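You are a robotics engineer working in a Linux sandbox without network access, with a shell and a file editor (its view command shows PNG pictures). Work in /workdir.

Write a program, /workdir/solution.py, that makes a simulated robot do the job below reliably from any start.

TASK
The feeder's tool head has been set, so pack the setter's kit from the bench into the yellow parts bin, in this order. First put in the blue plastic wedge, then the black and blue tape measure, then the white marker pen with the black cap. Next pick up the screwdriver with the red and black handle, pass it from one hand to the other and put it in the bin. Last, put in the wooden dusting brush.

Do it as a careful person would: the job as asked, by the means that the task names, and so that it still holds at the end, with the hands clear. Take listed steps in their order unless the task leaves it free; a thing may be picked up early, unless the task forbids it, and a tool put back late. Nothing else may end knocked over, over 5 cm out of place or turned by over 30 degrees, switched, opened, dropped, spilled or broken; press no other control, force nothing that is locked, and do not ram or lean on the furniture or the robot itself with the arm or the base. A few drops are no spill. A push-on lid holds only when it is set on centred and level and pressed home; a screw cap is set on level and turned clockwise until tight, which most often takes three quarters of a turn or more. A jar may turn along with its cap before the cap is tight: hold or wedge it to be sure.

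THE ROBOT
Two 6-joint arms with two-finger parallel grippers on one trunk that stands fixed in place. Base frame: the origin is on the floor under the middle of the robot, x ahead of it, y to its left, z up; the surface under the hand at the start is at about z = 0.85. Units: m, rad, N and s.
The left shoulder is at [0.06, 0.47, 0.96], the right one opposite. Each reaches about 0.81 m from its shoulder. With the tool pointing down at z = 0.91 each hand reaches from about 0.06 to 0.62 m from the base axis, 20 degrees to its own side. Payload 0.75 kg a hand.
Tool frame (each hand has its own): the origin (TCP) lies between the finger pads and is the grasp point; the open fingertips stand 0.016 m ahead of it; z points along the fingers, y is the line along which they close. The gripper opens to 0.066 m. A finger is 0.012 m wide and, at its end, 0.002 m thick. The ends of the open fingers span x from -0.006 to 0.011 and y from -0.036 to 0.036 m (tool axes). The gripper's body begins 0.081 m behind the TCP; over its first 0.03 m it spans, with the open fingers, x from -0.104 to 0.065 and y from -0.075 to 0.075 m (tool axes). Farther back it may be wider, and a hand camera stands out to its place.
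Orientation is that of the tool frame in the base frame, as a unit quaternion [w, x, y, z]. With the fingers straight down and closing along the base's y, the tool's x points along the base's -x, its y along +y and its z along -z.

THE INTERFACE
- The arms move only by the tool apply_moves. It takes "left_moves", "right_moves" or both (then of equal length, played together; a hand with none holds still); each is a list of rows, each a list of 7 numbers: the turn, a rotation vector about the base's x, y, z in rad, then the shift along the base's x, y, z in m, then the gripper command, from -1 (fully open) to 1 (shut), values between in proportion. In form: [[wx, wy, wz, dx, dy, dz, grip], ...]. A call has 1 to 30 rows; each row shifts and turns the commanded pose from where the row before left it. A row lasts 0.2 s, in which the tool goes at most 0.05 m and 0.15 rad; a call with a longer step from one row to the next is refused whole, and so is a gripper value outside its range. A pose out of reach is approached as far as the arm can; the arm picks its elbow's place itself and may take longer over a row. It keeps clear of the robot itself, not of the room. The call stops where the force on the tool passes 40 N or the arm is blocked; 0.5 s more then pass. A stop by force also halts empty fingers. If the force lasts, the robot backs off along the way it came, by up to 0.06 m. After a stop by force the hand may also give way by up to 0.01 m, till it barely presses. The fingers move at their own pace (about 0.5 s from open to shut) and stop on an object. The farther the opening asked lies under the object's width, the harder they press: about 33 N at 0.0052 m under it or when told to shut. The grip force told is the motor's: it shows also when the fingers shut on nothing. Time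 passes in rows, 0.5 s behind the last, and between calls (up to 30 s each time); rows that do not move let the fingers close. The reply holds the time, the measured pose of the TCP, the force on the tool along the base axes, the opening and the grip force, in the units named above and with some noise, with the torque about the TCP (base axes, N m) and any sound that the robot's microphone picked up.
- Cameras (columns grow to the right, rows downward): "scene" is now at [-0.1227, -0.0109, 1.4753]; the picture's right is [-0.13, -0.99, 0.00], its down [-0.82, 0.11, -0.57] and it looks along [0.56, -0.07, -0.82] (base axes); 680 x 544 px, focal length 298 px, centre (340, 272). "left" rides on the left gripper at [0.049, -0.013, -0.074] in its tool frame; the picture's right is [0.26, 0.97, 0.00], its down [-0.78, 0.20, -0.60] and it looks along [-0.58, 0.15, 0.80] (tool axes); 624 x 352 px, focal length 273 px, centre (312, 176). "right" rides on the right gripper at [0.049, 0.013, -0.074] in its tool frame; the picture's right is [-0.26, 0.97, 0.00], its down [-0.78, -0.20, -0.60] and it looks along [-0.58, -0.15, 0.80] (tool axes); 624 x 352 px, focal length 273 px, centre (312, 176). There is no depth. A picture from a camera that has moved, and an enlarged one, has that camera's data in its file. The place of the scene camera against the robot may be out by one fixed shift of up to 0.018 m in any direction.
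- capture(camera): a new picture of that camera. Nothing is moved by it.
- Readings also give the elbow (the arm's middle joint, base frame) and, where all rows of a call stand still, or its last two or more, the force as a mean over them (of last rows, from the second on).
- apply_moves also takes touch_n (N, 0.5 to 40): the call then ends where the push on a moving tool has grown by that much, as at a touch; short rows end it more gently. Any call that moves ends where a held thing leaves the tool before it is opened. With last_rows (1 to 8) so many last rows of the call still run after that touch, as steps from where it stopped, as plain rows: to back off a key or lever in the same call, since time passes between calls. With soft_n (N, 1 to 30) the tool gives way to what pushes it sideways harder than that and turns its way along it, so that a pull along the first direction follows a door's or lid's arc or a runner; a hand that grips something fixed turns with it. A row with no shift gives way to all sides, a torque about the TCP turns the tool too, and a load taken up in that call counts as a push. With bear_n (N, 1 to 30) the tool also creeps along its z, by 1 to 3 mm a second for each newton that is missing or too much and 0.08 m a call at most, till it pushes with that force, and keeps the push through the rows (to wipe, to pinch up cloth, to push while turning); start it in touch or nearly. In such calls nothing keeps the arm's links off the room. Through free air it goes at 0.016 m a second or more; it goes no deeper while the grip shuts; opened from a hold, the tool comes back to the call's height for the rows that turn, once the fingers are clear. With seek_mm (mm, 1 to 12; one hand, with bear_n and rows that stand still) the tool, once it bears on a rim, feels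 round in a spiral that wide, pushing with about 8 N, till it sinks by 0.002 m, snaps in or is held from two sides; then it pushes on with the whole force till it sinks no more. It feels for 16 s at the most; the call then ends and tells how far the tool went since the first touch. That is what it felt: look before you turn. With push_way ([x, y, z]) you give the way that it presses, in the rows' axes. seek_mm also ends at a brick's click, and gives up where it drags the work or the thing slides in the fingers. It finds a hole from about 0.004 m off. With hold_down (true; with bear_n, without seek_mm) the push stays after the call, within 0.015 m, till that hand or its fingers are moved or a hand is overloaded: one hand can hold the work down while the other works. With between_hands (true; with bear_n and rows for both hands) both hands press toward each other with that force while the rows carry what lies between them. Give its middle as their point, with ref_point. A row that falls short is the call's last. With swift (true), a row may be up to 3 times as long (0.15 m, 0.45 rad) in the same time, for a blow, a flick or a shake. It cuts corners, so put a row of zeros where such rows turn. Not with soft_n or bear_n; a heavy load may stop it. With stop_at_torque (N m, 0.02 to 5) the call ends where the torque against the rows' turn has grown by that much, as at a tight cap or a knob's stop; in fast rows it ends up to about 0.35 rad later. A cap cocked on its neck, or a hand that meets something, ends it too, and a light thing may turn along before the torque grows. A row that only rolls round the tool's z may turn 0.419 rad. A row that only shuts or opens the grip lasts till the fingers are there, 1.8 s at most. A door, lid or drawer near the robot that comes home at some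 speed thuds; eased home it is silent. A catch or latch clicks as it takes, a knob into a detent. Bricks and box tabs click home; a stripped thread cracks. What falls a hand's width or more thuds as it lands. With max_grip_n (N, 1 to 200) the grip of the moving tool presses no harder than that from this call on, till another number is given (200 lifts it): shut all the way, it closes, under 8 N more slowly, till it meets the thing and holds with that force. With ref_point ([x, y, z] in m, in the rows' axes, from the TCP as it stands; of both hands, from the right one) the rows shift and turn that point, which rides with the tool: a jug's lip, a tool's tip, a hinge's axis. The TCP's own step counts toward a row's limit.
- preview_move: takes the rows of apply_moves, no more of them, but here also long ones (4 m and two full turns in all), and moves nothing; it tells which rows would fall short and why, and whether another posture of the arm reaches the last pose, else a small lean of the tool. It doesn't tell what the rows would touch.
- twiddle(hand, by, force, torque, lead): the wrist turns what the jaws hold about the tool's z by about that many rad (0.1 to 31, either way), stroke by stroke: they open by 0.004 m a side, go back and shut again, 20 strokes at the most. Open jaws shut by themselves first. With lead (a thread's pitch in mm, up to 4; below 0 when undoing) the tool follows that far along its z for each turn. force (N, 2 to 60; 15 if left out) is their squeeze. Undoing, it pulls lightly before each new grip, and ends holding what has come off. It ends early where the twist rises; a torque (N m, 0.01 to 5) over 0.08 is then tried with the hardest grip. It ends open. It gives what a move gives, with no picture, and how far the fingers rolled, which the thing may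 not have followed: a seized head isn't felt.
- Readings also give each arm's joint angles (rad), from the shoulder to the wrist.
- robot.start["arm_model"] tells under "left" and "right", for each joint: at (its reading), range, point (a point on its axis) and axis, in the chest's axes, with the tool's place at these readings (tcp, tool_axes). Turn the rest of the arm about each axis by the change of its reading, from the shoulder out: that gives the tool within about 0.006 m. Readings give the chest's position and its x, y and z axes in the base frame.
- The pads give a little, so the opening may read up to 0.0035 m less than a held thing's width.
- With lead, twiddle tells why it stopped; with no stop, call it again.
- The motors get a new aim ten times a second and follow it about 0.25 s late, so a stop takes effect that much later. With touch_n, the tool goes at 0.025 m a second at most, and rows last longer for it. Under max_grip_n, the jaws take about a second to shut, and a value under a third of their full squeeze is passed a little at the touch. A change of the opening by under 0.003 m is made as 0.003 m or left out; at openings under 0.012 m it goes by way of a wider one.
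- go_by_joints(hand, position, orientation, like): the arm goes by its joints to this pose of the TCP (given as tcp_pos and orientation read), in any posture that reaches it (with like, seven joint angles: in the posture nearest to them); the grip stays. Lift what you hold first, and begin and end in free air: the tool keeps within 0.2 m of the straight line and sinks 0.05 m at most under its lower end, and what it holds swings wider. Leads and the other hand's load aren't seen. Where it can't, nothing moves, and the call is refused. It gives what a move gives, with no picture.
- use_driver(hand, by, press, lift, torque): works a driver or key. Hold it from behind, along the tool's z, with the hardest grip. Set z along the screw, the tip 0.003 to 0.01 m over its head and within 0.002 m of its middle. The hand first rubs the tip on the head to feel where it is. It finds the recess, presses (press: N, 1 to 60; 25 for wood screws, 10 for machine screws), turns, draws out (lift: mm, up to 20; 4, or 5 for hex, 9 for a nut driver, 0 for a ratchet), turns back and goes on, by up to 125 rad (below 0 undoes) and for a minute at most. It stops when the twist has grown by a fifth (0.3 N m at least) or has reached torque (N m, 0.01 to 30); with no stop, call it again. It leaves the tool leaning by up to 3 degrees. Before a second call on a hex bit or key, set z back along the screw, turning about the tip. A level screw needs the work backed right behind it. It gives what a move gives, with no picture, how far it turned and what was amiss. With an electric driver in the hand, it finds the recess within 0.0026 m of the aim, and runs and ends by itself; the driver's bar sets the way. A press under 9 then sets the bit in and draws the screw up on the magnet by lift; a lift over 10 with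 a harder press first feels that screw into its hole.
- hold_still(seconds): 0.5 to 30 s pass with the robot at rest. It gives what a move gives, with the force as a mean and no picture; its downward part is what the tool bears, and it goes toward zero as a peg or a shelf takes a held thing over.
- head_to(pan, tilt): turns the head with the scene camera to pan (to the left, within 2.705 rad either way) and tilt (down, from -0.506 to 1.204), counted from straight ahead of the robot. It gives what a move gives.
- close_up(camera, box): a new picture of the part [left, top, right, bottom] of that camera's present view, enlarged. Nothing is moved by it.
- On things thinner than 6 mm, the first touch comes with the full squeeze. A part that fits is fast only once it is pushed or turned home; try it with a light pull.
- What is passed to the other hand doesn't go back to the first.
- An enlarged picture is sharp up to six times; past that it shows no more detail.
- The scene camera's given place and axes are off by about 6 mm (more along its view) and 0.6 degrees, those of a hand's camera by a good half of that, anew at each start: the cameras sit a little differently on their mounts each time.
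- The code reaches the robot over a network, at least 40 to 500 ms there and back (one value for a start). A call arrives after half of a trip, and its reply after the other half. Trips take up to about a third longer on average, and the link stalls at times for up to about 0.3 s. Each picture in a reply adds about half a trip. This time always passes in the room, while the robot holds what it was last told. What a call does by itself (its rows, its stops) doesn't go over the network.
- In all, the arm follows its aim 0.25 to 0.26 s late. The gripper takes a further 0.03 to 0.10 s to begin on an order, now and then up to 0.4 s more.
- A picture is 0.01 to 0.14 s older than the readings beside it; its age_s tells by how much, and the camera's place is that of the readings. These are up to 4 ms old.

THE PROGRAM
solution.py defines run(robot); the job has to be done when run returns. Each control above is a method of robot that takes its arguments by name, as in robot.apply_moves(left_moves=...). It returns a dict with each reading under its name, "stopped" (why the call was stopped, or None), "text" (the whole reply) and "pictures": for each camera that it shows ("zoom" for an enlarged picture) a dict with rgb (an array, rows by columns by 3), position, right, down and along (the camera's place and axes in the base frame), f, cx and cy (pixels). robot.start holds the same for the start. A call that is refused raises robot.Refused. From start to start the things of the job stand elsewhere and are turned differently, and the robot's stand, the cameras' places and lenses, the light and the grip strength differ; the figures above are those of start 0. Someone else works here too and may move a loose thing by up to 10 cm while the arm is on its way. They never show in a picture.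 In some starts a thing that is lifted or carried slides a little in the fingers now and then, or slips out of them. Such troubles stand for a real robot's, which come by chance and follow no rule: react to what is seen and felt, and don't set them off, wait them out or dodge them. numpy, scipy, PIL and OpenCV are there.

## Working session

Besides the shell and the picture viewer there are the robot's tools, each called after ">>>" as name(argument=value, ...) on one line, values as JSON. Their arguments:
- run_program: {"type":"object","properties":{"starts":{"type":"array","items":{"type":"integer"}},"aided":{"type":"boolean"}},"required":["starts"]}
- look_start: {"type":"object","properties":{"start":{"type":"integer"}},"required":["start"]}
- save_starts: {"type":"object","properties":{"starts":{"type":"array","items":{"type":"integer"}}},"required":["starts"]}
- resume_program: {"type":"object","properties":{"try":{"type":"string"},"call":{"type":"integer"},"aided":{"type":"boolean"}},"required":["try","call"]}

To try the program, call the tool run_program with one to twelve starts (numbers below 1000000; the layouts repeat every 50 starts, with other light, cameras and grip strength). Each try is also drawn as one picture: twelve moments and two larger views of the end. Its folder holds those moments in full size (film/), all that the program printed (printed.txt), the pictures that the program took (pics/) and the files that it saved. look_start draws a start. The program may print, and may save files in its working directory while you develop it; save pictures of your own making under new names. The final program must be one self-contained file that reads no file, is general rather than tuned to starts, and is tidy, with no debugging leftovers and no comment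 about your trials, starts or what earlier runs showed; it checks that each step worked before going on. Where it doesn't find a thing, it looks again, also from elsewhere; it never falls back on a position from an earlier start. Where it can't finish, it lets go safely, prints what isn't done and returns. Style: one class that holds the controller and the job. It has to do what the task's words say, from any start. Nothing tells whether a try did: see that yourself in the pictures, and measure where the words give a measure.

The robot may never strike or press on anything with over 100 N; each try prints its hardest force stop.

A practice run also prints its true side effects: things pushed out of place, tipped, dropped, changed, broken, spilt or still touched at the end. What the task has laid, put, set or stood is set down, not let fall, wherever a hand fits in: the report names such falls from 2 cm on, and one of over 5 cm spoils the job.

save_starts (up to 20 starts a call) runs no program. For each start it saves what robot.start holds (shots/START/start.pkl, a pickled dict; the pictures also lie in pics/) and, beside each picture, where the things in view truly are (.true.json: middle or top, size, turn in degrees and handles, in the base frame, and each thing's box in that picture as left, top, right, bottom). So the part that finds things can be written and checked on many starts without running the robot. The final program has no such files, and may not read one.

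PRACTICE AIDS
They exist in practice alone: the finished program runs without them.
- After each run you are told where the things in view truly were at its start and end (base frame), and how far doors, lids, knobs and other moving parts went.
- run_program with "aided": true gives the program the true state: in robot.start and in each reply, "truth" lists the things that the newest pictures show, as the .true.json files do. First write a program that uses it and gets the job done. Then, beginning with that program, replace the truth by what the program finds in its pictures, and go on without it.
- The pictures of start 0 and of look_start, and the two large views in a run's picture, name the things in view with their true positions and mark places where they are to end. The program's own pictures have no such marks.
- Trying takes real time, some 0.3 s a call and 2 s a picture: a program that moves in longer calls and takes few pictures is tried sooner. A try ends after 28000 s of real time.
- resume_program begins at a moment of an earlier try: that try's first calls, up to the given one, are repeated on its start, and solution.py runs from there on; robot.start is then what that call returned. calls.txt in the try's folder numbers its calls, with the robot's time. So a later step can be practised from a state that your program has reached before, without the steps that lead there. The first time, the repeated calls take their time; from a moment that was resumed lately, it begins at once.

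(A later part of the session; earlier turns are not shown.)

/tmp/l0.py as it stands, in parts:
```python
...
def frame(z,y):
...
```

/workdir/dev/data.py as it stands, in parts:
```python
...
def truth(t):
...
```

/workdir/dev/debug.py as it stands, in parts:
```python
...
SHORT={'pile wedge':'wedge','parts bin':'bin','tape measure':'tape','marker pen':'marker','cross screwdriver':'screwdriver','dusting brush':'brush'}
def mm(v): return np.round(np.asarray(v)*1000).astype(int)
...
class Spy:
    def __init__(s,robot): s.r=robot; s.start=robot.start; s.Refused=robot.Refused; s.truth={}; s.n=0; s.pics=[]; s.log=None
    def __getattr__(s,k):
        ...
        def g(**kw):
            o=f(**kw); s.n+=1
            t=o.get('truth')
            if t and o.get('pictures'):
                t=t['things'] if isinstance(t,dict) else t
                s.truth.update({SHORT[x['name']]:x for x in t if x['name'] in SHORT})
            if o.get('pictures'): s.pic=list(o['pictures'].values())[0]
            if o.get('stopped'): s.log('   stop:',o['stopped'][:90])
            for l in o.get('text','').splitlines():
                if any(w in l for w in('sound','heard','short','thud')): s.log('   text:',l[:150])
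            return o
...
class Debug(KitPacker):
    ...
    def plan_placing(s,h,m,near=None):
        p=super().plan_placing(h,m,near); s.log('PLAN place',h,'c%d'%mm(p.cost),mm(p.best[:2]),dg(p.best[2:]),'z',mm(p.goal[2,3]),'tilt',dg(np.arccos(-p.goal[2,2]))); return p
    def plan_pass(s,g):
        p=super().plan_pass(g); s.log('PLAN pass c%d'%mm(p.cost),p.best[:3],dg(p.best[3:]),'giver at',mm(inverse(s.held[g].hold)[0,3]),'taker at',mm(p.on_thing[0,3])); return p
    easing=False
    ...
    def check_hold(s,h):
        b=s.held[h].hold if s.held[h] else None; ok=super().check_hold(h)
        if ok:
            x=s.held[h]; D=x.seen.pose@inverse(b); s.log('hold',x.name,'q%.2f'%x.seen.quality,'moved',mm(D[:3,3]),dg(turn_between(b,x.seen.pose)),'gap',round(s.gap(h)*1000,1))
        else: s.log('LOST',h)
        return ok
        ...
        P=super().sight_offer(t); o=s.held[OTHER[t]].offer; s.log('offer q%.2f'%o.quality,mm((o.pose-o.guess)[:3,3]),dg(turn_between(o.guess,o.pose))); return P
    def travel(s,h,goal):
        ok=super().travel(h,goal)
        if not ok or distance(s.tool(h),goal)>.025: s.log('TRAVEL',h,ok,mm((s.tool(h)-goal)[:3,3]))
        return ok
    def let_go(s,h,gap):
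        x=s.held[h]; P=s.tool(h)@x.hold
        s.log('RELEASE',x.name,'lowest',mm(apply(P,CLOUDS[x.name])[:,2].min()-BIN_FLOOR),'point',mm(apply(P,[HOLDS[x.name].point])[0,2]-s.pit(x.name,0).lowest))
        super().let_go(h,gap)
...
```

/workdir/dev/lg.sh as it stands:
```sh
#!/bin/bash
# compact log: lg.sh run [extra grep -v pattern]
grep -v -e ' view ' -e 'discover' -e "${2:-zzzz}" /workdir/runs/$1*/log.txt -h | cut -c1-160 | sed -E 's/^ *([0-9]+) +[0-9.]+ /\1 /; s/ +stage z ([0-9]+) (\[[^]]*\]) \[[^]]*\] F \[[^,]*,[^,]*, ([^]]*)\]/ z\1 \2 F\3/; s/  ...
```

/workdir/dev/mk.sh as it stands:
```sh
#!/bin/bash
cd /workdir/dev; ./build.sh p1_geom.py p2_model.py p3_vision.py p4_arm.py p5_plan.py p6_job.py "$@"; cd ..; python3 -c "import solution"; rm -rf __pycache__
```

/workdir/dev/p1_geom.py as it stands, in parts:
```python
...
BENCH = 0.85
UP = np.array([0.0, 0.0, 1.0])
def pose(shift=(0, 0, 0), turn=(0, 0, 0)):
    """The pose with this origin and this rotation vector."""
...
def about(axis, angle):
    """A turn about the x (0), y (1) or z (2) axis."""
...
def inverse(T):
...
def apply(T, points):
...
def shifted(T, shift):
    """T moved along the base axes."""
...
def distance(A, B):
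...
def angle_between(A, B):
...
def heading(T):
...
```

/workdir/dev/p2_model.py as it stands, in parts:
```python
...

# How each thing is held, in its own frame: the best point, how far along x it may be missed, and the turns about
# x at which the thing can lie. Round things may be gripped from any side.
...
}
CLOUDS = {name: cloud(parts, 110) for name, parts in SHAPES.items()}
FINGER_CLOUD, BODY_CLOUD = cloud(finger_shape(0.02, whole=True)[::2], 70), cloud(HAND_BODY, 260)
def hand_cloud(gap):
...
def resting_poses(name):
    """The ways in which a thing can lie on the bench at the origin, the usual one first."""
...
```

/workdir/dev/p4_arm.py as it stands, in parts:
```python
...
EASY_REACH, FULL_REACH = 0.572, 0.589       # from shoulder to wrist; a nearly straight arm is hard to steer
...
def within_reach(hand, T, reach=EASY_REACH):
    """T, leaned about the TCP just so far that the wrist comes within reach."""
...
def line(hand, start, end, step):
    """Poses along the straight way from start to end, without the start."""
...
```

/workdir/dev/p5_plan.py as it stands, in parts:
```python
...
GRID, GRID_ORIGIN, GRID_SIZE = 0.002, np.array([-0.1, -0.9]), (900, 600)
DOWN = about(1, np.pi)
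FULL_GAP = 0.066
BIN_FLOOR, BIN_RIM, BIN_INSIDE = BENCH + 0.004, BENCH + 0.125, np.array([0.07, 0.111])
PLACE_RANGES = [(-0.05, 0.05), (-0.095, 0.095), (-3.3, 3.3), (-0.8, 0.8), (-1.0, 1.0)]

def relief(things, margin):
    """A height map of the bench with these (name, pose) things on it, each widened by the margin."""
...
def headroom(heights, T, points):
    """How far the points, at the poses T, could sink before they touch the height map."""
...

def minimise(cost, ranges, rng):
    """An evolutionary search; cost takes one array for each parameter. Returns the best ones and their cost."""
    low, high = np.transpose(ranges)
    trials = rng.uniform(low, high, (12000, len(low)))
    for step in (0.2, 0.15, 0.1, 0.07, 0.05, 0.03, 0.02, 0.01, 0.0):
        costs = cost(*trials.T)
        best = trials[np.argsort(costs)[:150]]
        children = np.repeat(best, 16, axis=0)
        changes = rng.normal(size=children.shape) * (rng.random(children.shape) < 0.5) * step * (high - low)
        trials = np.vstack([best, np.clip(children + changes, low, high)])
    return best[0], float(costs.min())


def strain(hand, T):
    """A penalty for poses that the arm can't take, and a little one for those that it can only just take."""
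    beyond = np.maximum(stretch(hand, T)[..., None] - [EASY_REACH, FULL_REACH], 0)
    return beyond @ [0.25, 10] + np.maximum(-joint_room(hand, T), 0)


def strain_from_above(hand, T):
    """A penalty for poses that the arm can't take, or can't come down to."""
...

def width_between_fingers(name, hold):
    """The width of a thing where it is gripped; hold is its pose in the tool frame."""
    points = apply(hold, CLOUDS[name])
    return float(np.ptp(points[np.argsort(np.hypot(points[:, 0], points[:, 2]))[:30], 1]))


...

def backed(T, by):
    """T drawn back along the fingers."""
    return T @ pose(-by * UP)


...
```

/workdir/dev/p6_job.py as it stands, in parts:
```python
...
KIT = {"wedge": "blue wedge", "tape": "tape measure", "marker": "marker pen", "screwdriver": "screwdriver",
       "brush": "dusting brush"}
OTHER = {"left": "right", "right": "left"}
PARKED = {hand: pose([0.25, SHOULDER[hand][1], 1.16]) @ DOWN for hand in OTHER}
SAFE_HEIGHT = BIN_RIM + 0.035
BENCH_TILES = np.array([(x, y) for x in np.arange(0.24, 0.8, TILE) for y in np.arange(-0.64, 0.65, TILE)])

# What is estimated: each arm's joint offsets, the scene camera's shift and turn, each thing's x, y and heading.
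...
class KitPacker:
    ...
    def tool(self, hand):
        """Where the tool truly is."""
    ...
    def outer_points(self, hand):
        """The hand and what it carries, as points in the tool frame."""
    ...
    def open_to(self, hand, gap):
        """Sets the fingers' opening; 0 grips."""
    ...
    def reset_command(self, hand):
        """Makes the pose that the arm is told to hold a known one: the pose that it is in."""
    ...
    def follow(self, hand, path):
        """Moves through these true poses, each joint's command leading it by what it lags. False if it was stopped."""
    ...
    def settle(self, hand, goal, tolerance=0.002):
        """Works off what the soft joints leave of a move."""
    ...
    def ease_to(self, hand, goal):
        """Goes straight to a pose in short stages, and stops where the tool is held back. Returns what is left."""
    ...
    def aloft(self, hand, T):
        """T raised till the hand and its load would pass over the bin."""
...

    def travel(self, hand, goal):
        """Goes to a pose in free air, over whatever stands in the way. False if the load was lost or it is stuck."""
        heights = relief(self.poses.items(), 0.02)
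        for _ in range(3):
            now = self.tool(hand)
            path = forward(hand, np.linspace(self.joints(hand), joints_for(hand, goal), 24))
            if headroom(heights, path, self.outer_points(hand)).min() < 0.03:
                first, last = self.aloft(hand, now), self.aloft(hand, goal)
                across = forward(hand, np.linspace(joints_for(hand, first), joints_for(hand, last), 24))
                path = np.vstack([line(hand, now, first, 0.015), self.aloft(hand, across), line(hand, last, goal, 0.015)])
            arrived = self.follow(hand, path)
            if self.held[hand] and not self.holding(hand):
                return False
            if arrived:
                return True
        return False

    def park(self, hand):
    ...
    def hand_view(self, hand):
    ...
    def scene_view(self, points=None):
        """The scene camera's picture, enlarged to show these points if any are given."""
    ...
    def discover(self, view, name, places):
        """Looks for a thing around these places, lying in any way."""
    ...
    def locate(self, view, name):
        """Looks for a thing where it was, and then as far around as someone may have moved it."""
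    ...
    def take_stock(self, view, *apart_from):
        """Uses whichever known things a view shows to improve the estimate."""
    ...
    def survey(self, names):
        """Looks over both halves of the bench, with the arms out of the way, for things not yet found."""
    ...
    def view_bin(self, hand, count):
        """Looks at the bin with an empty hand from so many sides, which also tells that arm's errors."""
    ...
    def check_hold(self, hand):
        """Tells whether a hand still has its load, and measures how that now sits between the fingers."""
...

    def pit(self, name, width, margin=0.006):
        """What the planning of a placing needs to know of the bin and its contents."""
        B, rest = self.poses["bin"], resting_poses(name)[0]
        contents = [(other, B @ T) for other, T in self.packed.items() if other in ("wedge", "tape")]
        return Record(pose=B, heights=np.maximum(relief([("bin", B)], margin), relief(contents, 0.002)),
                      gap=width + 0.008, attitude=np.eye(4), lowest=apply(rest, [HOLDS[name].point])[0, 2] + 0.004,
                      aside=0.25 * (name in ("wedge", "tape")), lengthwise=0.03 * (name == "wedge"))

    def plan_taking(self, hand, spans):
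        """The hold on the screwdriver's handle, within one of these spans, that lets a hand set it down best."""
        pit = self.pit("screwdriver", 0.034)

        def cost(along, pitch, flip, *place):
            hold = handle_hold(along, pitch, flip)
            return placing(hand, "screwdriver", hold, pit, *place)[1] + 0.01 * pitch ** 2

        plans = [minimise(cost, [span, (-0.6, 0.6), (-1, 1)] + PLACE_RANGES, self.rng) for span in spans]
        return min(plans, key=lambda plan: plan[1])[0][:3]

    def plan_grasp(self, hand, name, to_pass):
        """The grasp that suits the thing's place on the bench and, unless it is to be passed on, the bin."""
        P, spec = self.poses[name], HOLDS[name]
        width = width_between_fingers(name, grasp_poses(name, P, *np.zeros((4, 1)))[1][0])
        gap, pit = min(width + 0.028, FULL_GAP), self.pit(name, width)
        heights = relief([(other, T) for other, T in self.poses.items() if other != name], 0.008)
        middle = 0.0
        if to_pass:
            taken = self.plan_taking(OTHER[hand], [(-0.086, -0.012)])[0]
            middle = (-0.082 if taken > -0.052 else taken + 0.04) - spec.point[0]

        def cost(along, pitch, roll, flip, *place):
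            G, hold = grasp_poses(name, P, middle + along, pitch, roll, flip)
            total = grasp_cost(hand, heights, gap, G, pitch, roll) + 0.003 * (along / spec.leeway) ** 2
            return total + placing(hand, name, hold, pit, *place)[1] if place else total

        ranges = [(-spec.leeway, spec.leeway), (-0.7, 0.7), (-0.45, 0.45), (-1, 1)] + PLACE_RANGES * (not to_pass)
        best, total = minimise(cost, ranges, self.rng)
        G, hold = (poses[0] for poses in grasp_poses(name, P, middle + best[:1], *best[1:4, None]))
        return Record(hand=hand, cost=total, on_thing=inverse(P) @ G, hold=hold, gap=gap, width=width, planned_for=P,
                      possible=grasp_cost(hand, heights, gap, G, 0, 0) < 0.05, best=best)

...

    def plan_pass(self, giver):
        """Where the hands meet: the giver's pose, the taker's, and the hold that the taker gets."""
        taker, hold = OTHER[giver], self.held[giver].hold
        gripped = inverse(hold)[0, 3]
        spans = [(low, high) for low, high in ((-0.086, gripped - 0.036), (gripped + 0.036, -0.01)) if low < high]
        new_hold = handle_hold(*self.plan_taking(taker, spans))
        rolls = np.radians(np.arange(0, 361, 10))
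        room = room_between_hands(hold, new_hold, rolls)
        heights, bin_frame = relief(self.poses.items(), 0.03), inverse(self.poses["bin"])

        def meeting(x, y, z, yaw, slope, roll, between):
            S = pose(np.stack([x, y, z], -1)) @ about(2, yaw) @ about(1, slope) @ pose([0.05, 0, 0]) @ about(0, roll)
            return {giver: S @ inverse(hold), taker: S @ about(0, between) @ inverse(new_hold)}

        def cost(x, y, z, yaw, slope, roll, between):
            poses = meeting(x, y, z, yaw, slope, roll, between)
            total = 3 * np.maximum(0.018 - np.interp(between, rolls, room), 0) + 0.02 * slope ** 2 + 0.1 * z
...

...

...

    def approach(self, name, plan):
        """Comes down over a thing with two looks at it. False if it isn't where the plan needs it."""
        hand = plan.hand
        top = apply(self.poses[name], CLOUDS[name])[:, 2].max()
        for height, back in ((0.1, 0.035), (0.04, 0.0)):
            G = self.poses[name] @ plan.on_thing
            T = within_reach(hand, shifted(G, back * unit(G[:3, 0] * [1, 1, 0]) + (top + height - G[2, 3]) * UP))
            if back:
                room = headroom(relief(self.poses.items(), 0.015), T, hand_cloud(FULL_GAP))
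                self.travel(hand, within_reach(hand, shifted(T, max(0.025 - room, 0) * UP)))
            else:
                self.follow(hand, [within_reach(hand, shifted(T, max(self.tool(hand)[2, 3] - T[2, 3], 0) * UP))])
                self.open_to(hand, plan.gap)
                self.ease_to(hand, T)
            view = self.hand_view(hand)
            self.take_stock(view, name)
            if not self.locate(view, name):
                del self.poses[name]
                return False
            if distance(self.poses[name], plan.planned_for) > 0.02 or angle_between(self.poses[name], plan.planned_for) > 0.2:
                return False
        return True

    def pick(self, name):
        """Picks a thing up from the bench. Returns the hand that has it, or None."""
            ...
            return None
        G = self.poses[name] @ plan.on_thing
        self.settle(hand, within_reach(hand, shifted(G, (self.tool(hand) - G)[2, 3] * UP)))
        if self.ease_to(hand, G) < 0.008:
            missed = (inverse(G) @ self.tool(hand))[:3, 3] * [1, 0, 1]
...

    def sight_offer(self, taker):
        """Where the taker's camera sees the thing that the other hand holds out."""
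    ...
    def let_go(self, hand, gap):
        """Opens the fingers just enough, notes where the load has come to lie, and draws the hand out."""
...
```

View /workdir/tmp/a.png

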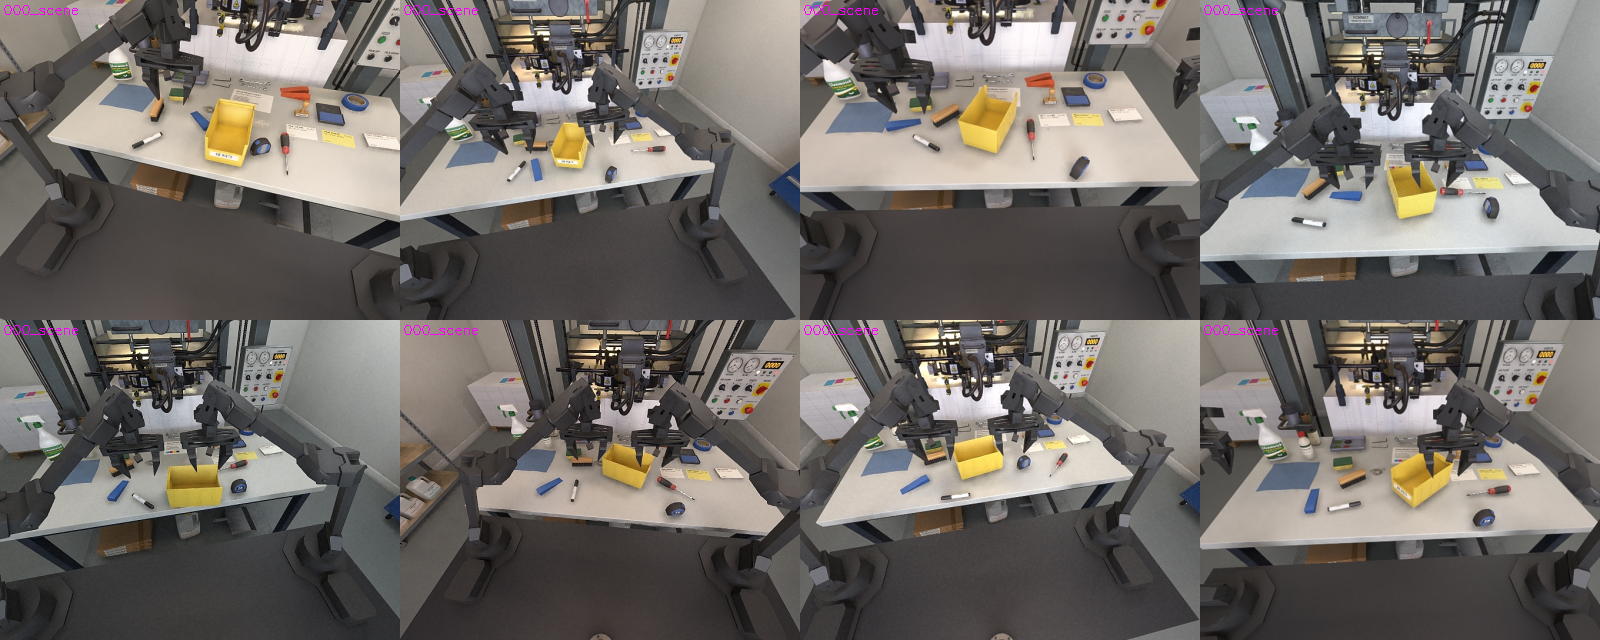

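```bash
cd /workdir/dev; python3 - <<'E'
s=open('p2_model.py').read()
a=s.index('# How each thing is held'); b=s.index('CLOUDS = ')
s=s[:a]+'''# How each thing is held, in its own frame: the span of x and the z at which it may be gripped, the x at which it
# balances, how much a grip away from there counts against it, and the turns about x at which it can lie.
HOLDS = {
    "wedge": Record(span=(0.02, 0.056), level=0.0, balance=0.018, droop=2.5, rests=(0, 90, 180, 270)),
    "tape": Record(span=(-0.003, 0.003), level=0.002, balance=0.0, droop=100, rests=(0, 90, 270)),
    "marker": Record(span=(-0.045, 0.045), level=0.0, balance=0.0, droop=3, rests=(0,)),
    "screwdriver": Record(span=(-0.068, -0.014), level=0.0, balance=-0.035, droop=6, rests=(0,)),
    "brush": Record(span=(-0.04, 0.04), level=0.009, balance=0.0, droop=6, rests=(0, 90, 180, 270)),
}
'''+s[b:]
open('p2_model.py','w').write(s)

s=open('p5_plan.py').read()
a=s.index('def minimise'); b=s.index('def strain(')
s=s[:a]+'''def minimise(cost, ranges, rng, count=400, rounds=100):
    """Differential evolution among neighbours; cost takes an array for each parameter. Returns the best, and its cost."""
    low, high = np.transpose(ranges)

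    def costs_of(trials):
        return cost(*(low + trials * (high - low)).T)

    trials = rng.random((30 * count, len(low)))
    trials = trials[np.argsort(costs_of(trials))[:count]]
    costs, each = costs_of(trials), np.arange(count)
    for _ in range(rounds):
        near = cKDTree(trials).query(trials, k=25)[1]
        leader, one, other = (trials[near[each, k]] for k in (costs[near].argmin(1), *rng.integers(0, 25, (2, count))))
        step = rng.uniform(0.3, 0.9, (count, 1)) * (leader - trials + one - other) + rng.normal(0, 0.004, trials.shape)
        children = np.clip(trials + step * (rng.random(trials.shape) < 0.8), 0, 1)
        new_costs = costs_of(children)
        trials, costs = np.where((new_costs < costs)[:, None], children, trials), np.minimum(new_costs, costs)
    return low + trials[costs.argmin()] * (high - low), float(costs.min())


'''+s[b:]
a=s.index('def width_between'); b=s.index('def backed(')
s=s[:a]+'''def gripping(point, pitch, flip):
    """The tool's pose that holds this point between the fingertips, from above and closing along y."""
    return pose(point) @ about(1, pitch) @ about(2, np.pi * (flip > 0)) @ DOWN @ pose(-PINCH * UP)


def grasp_poses(name, P, along, pitch, roll, flip):
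    """Grasps of a thing that lies at P: the tool's poses, and the thing's pose in the tool once it is gripped."""
    point = apply(P, np.multiply.outer(along, [1, 0, 0]) + HOLDS[name].level * UP)
    point[:, 2] = np.maximum(point[:, 2], BENCH + 0.0025 + 0.008 * (np.cos(pitch) + np.abs(np.sin(pitch))))
    level, hand = pose(point) @ about(2, heading(P)), gripping(np.zeros(3), pitch, flip)
    return level @ about(0, roll) @ hand, inverse(level @ hand) @ P


def handle_hold(along, pitch, flip):
    """A round thing's pose in the tool when it is gripped in the air at this place on its axis."""
    return inverse(gripping(np.multiply.outer(along, [1, 0, 0]) - 0.003 * UP, pitch, flip))


def pinched(hold):
    """Where on its x axis a held thing is gripped."""
    return apply(inverse(hold), [PINCH * UP])[..., 0, 0]


def width_between_fingers(name, hold):
    """The width of a thing where it is gripped; hold is its pose in the tool frame."""
    points = apply(hold, CLOUDS[name])
    return float(np.ptp(points[np.argsort(np.hypot(points[:, 0], points[:, 2] - PINCH))[:30], 1]))


def hold_cost(name, along, pitch):
    """How unsteady a hold is."""
    return HOLDS[name].droop * (along - HOLDS[name].balance) ** 2 + 0.012 * pitch ** 2


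def grasp_cost(hand, bench, G, roll):
    """How awkward these grasps are among the things on the bench."""
    clash = np.maximum(-0.002 - headroom(bench.heights, G, hand_cloud(bench.gap)), 0)
    clash += np.maximum(0.015 - headroom(bench.cluttered, G, BODY_CLOUD), 0)
    return 0.03 * np.abs(roll) + 0.1 * roll ** 2 + 10 * clash + strain_from_above(hand, G)


def placing(hand, name, hold, pit, x, y, yaw, slope, roll):
    """Lowers a held thing into the bin as far as it and the hand go: the tool's poses, and their costs.

    The last five parameters give the thing's place and attitude in the bin's frame; with no roll the fingers close
    along a level line.
    """
    side = hold[..., 1, :3] * np.sign(-hold[..., :1, 0])
    attitude = about(1, slope) @ about(0, roll - np.arctan2(side[..., 2], side[..., 1]))
    inner = pose(np.stack([x, y, 0 * x], -1)) @ about(2, yaw) @ attitude
    P = pit.pose @ inner
    T = P @ inverse(hold)
    under_thing = headroom(pit.heights, P, CLOUDS[name])
    sink = np.minimum(under_thing, headroom(pit.heights, T, hand_cloud(pit.gap)) - 0.001)
    T = shifted(T, -np.multiply.outer(sink, UP))
    outside = np.abs(apply(inner, CLOUDS[name][:24])[..., :2]).max(-2) - BIN_INSIDE + 0.003
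    fall = P[..., 2, 3] - sink - pit.lowest
    cost = fall + 0.2 * (under_thing - sink) + 0.004 * slope ** 2 + 0.004 * roll ** 2
    cost += pit.aside * (0.15 - np.abs(x) - np.abs(y)) + pit.lengthwise * np.abs(np.cos(yaw))
    return T, cost + 5 * np.maximum(outside, 0).sum(-1) + strain_from_above(hand, T), fall


'''+s[b:]
s=s.replace("FULL_GAP = 0.066\n","FULL_GAP, PINCH = 0.066, 0.008              # the widest opening, and how far ahead of the TCP things are gripped\n")
s=s.replace("(-0.8, 0.8), (-1.0, 1.0)]","(-0.9, 0.9), (-1.0, 1.0)]")
open('p5_plan.py','w').write(s)

s=open('p6_job.py').read()
a=s.index('    def pit('); b=s.index('    def plan_pass(')
s=s[:a]+'''    def pit(self, name, width, margin=0.006):
        """What the planning of a placing needs to know of the bin and its contents."""
        B = self.poses["bin"]
        contents = [(other, B @ T) for other, T in self.packed.items() if other in ("wedge", "tape")]
        return Record(pose=B, heights=np.maximum(relief([("bin", B)], margin), relief(contents, 0.002)),
                      gap=width + 0.008, lowest=resting_poses(name)[0][2, 3] + BIN_FLOOR - BENCH,
                      aside={"wedge": 0.03, "tape": 0.25}.get(name, 0), lengthwise=0.005 * (name == "wedge"))

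    def plan_taking(self, hand, spans):
        """The hold on the screwdriver's handle, within one of these spans, that lets a hand set it down best."""
        pit = self.pit("screwdriver", 0.03)

        def cost(along, pitch, flip, *place):
            hold = handle_hold(along, pitch, flip)
            return placing(hand, "screwdriver", hold, pit, *place)[1] + hold_cost("screwdriver", along, pitch)

        plans = [minimise(cost, [span, (-0.7, 0.7), (-1, 1)] + PLACE_RANGES, self.rng) for span in spans]
        return min(plans, key=lambda plan: plan[1])[0][:3]

    def plan_grasp(self, hand, name, to_pass):
        """The grasp that suits the thing's place on the bench and, unless it is to be passed on, the bin."""
        P, span = self.poses[name], HOLDS[name].span
        if to_pass:
            taken = self.plan_taking(OTHER[hand], HANDLE_ENDS)[0]
            span = HANDLE_ENDS[int(taken < np.mean(span))]
            span = (span[0], span[0] + 0.002) if taken > span[0] else (span[1] - 0.002, span[1])
        width = width_between_fingers(name, grasp_poses(name, P, np.mean(span)[None], *np.zeros((3, 1)))[1][0])
        others = relief([(other, T) for other, T in self.poses.items() if other != name], 0.008)
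        bench = Record(gap=min(width + 0.028, FULL_GAP), heights=np.maximum(others, relief([(name, P)], 0.004)))
        bench.cluttered, pit = np.maximum(bench.heights, CLUTTER), self.pit(name, width)

        def cost(along, pitch, roll, flip, *place):
            G, hold = grasp_poses(name, P, along, pitch, roll, flip)
            total = grasp_cost(hand, bench, G, roll) + hold_cost(name, along, pitch)
            return total + placing(hand, name, hold, pit, *place)[1] if place else total

        best, total = minimise(cost, [span, (-0.8, 0.8), (-0.45, 0.45), (-1, 1)] + PLACE_RANGES * (not to_pass), self.rng)
        G, hold = (poses[0] for poses in grasp_poses(name, P, *best[:4, None]))
        return Record(hand=hand, cost=total, on_thing=inverse(P) @ G, hold=hold, gap=bench.gap, planned_for=P,
                      width=width_between_fingers(name, hold), possible=grasp_cost(hand, bench, G, 0) < 0.05, best=best)

    def plan_placing(self, hand, margin, near=None):
        """The tool's pose for setting its load down in the bin; near is an earlier plan to stay close to."""
        held = self.held[hand]
        pit = self.pit(held.name, self.gap(hand) + 0.002, margin)
        ranges = PLACE_RANGES if near is None else near.best[:, None] + np.outer([0.012, 0.012, 0.15, 0.2, 0.15], [-1, 1])
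        best, cost = minimise(lambda *place: placing(hand, held.name, held.hold, pit, *place)[1], ranges, self.rng,
                              rounds=60 if near is None else 25)
        goal, _, fall = placing(hand, held.name, held.hold, pit, *best[:, None])
        return Record(best=best, cost=cost, goal=goal[0], fall=fall[0], gap=pit.gap)

'''+s[b:]
s=s.replace('''        gripped = inverse(hold)[0, 3]
        spans = [(low, high) for low, high in ((-0.086, gripped - 0.036), (gripped + 0.036, -0.01)) if low < high]
''','''        gripped = pinched(hold)
        spans = [(low, high) for low, high in ((-0.08, gripped - 0.038), (gripped + 0.038, -0.01)) if low < high]
''')
s=s.replace('''SAFE_HEIGHT = BIN_RIM + 0.035
''','''SAFE_HEIGHT = BIN_RIM + 0.035
HANDLE_ENDS = [(-0.064, -0.054), (-0.024, -0.014)]      # the two places where the screwdriver is held for the pass
''')
a=s.index('    def approach('); b=s.index('    def pick(')
s=s[:a]+'''    def approach(self, name, plan):
        """Comes down over a thing with two looks at it. False if it isn't where the plan needs it."""
        hand = plan.hand
        top = apply(self.poses[name], CLOUDS[name])[:, 2].max()
        for aside, height in ((0.03, 0.1), (0.005, 0.04)):
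            G = self.poses[name] @ plan.on_thing
            T, ahead = G, np.array([-aside, 0, top + height - G[2, 3]])
            for _ in range(3):
                T = within_reach(hand, shifted(T, G[:3, 3] - apply(T, [ahead])[0]))
            room = headroom(relief(self.poses.items(), 0.012), T, hand_cloud(FULL_GAP))
            self.travel(hand, within_reach(hand, shifted(T, max(0.015 - room, 0) * UP)), clearance=height / 4)
            view = self.hand_view(hand)
            self.take_stock(view, name)
            if not self.locate(view, name):
                del self.poses[name]
                return False
            if distance(self.poses[name], plan.planned_for) > 0.02 or angle_between(self.poses[name], plan.planned_for) > 0.2:
                return False
        return True

'''+s[b:]
s=s.replace('''        self.settle(hand, within_reach(hand, shifted(G, (self.tool(hand) - G)[2, 3] * UP)))
''','''        self.open_to(hand, plan.gap)
        self.follow(hand, [within_reach(hand, shifted(G, (self.tool(hand) - G)[2, 3] * UP), FULL_REACH)])
''')
s=s.replace('''    def travel(self, hand, goal):''','''    def travel(self, hand, goal, clearance=0.03):''')
s=s.replace('''        heights = relief(self.poses.items(), 0.02)
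        for _ in range(3):''','''        heights = relief(self.poses.items(), 0.7 * clearance)
        for _ in range(3):''')
s=s.replace("self.outer_points(hand)).min() < 0.03:","self.outer_points(hand)).min() < clearance:")
open('p6_job.py','w').write(s)
s=open('p5_plan.py').read()
s=s.replace('''DOWN = about''','''CLUTTER = np.where(GRID_ORIGIN[0] + GRID * np.arange(GRID_SIZE[1]) > 0.6, BENCH + 0.05, BENCH).astype(np.float32)
DOWN = about''')
open('p5_plan.py','w').write(s)

s=open('debug.py').read()
s=s.replace("def travel(s,h,goal):\n        ok=super().travel(h,goal)","def travel(s,h,goal,**k):\n        ok=super().travel(h,goal,**k)")
s=s.replace("'point',mm(apply(P,[HOLDS[x.name].point])[0,2]-s.pit(x.name,0).lowest))","'middle',mm(P[2,3]-s.pit(x.name,0).lowest),'balance',mm(apply(P,[[HOLDS[x.name].balance,0,0]])[0,2]-s.pit(x.name,0).lowest))")
s=s.replace("'c%d'%mm(p.cost),mm(p.best[:2])","'c%d fall %d'%(mm(p.cost),mm(p.fall)),mm(p.best[:2])")
s=s.replace("'gap',round(s.gap(h)*1000,1))\n        else","'gap',round(s.gap(h)*1000,1),s.holderr(h))\n        else")
s=s.replace("    def sight_offer","""    def holderr(s,h):
        x=s.held[h]; t=s.robot.truth.get(x.name); P=s.tool(h)@x.hold
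        if not t or x.name not in s.robot.fresh: return ''
        return 'ERR %s yaw %.0f slope %.0f/%s'%(mm(s.tool(h)[:3,:3].T@(P[:3,3]-t['centre'])),(np.degrees(heading(P))-t['yaw']+90)%180-90,np.degrees(np.arcsin(P[2,0])),t.get('tilt'))
    def sight_offer""")
s=s.replace("                s.truth.update(","                s.fresh=[SHORT[x['name']] for x in t if x['name'] in SHORT]\n                s.truth.update(")
s=s.replace("s.log=None","s.log=None; s.fresh=[]")
s=s.replace("mm(inverse(s.held[g].hold)[0,3]),'taker at',mm(p.on_thing[0,3])","mm(pinched(s.held[g].hold)),'taker at',mm(pinched(inverse(p.on_thing)))")
open('debug.py','w').write(s)
E
cat > e9.py <<'E'
from debug import *
#---8<---
class Exp(Debug):
    def drop(s,name,span,slope,roll,extra,x):
        HOLDS[name].span=span; HOLDS[name].droop=0
        h=s.pick(name); held=s.held[h]; pit=s.pit(name,s.gap(h)+.002); pit.heights=relief([('bin',s.poses['bin'])],.004)
        def cost(x,y,yaw,sl,ro): return placing(h,name,held.hold,pit,x,y,yaw,sl,ro)[1]
        best,c=minimise(cost,[(x-.004,x+.004),(-.06,.06),(-3.3,3.3),(slope,slope+.001),(roll,roll+.001)],s.rng,rounds=20)
        goal,_,fall=placing(h,name,held.hold,pit,*best[:,None]); goal=within_reach(h,shifted(goal[0],max(extra-fall[0],0)*UP),FULL_REACH)
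        s.travel(h,s.aloft(h,goal)); s.check_hold(h); s.ease_to(h,goal); s.check_hold(h); s.let_go(h,pit.gap); s.view_bin(h,1)
    def run(s):
        for hand in OTHER: s.reset_command(hand); s.park(hand)
        s.readings=s.robot.head_to(pan=0.,tilt=.85); s.scene=s.scene_view(); s.discover(s.scene,'bin',BENCH_TILES); s.survey(list(KIT)); s.taker='right'
        if s.poses['bin'][1,3]<0:
            s.drop('screwdriver',(-.064,-.062),.58,0,0,.035); s.drop('marker',(-.002,.002),0,.6,.055,-.0)
        else:
            s.drop('screwdriver',(-.02,-.018),-.65,0,0,.035); s.drop('marker',(-.002,.002),0,0,.055,-.03)
Debug=Exp
E
./mk.sh debug.py e9.py
```

```text
(no output)
```

>>> run_program(starts=[10,16], aided=true)

```text
start 10: the program ran to its end; ended at 150 s after 98 calls; force stops 0; side effects: marker pen was let fall 4 cm into its place; cross screwdriver was let fall 4 cm into its place; picture: runs/015_start10/film.png
truly, at the start (base frame, m): pile wedge middle [0.529, 0.116, 0.861], turned 173.0 degrees; parts bin middle [0.311, -0.026, 0.912], turned -153.0 degrees; tape measure middle [0.241, -0.385, 0.883], turned 104.0 degrees; marker pen middle [0.336, 0.287, 0.859], turned -156.0 degrees; cross screwdriver middle [0.452, -0.363, 0.865], turned 92.0 degrees; dusting brush middle [0.54, 0.294, 0.873], turned 79.0 degrees
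truly, at the end (base frame, m): pile wedge middle [0.529, 0.116, 0.861], turned 173.0 degrees; parts bin middle [0.311, -0.026, 0.912], turned -153.0 degrees; tape measure middle [0.241, -0.385, 0.883], turned 104.0 degrees; marker pen middle [0.337, 0.014, 0.863], turned -77.0 degrees; cross screwdriver middle [0.287, -0.051, 0.869], turned -78.0 degrees; dusting brush middle [0.54, 0.294, 0.873], turned 79.0 degrees; pile ticket middle [0.53, -0.5, 0.85], its own corners [[0.495, -0.435, 0.85], [0.489, -0.562, 0.85], [0.565, -0.566, 0.85], [0.571, -0.439, 0.851]], 100% lying open; pile ticket middle [0.53, -0.35, 0.85], its own corners [[0.49, -0.288, 0.85], [0.494, -0.415, 0.85], [0.57, -0.412, 0.851], [0.566, -0.285, 0.85]], 100% lying open
packed 2 recover 0 cpu 19

start 16: the program ran to its end; ended at 128 s after 95 calls; force stops 0; side effects: marker was dropped, not set down; screwdriver was dropped, not set down; marker pen was let fall 5 cm into its place; cross screwdriver was let fall 6 cm into its place; picture: runs/015_start16/film.png
truly, at the start (base frame, m): pile wedge middle [0.507, 0.225, 0.861], turned 79.0 degrees; parts bin middle [0.374, 0.059, 0.912], turned 179.0 degrees; tape measure middle [0.436, -0.19, 0.883], turned -83.0 degrees; marker pen middle [0.375, 0.341, 0.859], turned 149.0 degrees; cross screwdriver middle [0.381, -0.413, 0.865], turned -158.0 degrees; dusting brush middle [0.59, 0.215, 0.873], turned -72.0 degrees; pile ticket middle [0.58, -0.5, 0.85], its own corners [[0.545, -0.435, 0.85], [0.539, -0.561, 0.85], [0.615, -0.565, 0.85], [0.621, -0.439, 0.851]], 100% lying open; pile ticket middle [0.58, -0.35, 0.85], its own corners [[0.54, -0.288, 0.85], [0.544, -0.415, 0.85], [0.62, -0.412, 0.851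], [0.616, -0.285, 0.85]], 100% lying open
truly, at the end (base frame, m): pile wedge middle [0.507, 0.225, 0.861], turned 79.0 degrees; parts bin middle [0.374, 0.059, 0.912], turned 179.0 degrees; tape measure middle [0.436, -0.19, 0.883], turned -83.0 degrees; marker pen middle [0.405, 0.094, 0.863], turned -116.0 degrees; cross screwdriver middle [0.342, 0.073, 0.869], turned 105.0 degrees; dusting brush middle [0.59, 0.215, 0.873], turned -72.0 degrees; sponge middle [0.68, 0.25, 0.866]
packed 2 recover 0 cpu 19
```

```bash
cd /workdir; dev/lg.sh 015 'fuse.*chi[0-9] \|stage'
```

```text
8 PICK screwdriver
8 PLAN grasp right screwdriver c11 True [-64] [-10.8 -0. ] [-8 -3] [103. 13.8 -0.1]
21 grip right 62 -> 62.0 0.1
31 ease right [1 0 1] [-0. 0. 0.1] F [-5.5, -0.5, -5.8]
33 grip right 0 -> 32.8 24.7
35 hold screwdriver q0.87 moved [0 0 2] [0.3 -1.5 -0.3] gap 32.8 ERR [-4 3 5] yaw -1 slope -5/0
37 hold screwdriver q0.85 moved [0 0 0] [0.2 -1. -0.2] gap 32.8 ERR [0 -6 3] yaw 0 slope -37/31
50 ease right [-1 -1 -2] [-0.3 0.2 -0.1] F [4.5, 6.9, 4.8]
51 hold screwdriver q0.91 moved [0 0 0] [0.1 -0.6 0. ] gap 32.8 ERR [-1 -6 5] yaw -0 slope -35/28
51 RELEASE screwdriver lowest -5 middle 39 balance 59
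52 grip right 43 -> 42.8 0.0
56 PICK marker
56 PLAN grasp left marker c20 True [-2] [-15.9 -0.1] [-13 -21] [-49.6 17.9 -7.3]
70 grip left 46 -> 46.0 0.0
76 ease left [0 0 0] [0.1 0.1 0.1] F [2.3, -1.6, 6.9]
78 grip left 0 -> 15.6 24.7
80 hold marker q0.96 moved [-1 1 5] [-0.4 -4.8 0.3] gap 15.6 ERR [-5 -3 5] yaw -1 slope -5/1
82 hold marker q0.96 moved [3 0 1] [-0.3 -2.6 0.3] gap 15.6 ERR [2 -5 6] yaw 2 slope -2/34
92 ease left [0 0 2] [-0.3 -0.2 -0.2] F [-4.3, 9.7, 2.2]
93 hold marker q0.60 moved [11 0 0] [-0.2 -6.8 0.1] gap 15.6 ERR [14 -4 6] yaw 7 slope -8/33
93 RELEASE marker lowest 50 middle 59 balance 59
94 grip left 26 -> 25.6 0.1
98 errors [1. 0.2 -0.2 -2.5 -0.3 -0.3 0. 0.2 -0.1 -0.7 -0.6 -1.8] [4 6 -2] mount {'left': np.float64(0.9645390070921985), 'right': np.float64(0.9
8 PICK screwdriver
8 PLAN grasp right screwdriver c23 True [-20] [-0.1 -0. ] [4 23] [53. 21. -4.9]
21 grip right 57 -> 57.0 0.0
30 ease right [-1 0 -1] [-0.1 0.1 -0.2] F [3.6, 0.3, 6.1]
32 grip right 0 -> 26.4 33.3
34 hold screwdriver q0.82 moved [-1 1 0] [-0.1 0.6 -0. ] gap 26.4 ERR [-1 -4 1] yaw 0 slope -2/1
36 hold screwdriver q0.88 moved [0 0 0] [-0. 0.3 0.2] gap 26.4 ERR [-1 6 -4] yaw -1 slope 37/39
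48 ease right [0 -1 -1] [-0.4 -0.2 0.2] F [4.8, 6.8, -0.5]
49 hold screwdriver q0.72 moved [0 0 0] [-0. 0.1 -0. ] gap 26.4 ERR [0 7 -2] yaw -0 slope 37/39
49 RELEASE screwdriver lowest 19 middle 74 balance 53
50 grip right 36 -> 36.3 0.0
54 PICK marker
54 PLAN grasp left marker c20 True [2] [19.2 0. ] [35 -22] [93.9 -16.8 -14.1]
68 grip left 46 -> 46.0 0.1
74 ease left [-1 1 1] [-0.1 -0.3 -0.1] F [1.0, 0.5, 7.3]
76 grip left 0 -> 15.4 33.4
78 hold marker q0.91 moved [1 0 -2] [-0.2 0.8 -0. ] gap 15.4 ERR [1 1 -3] yaw -1 slope 0/1
80 hold marker q0.92 moved [-4 0 8] [0.1 -2.4 0.2] gap 15.4 ERR [-3 0 5] yaw -0 slope 1/8
89 ease left [0 0 0] [-0.1 0.1 -0. ] F [-14.5, 20.0, -3.0]
90 hold marker q0.48 moved [-1 0 1] [-0. -3.2 -0.2] gap 15.4 ERR [-1 0 6] yaw -0 slope -2/1
90 RELEASE marker lowest 48 middle 50 balance 50
91 grip left 25 -> 25.5 0.0
95 errors [-0.1 0.4 -0.2 0.9 0.2 0.8 0.1 0.3 -0.1 -0.7 -0.7 -2.2] [-5 14 -3] mount {'left': np.float64(0.9924812030075187), 'right': np.float64(0.9
```

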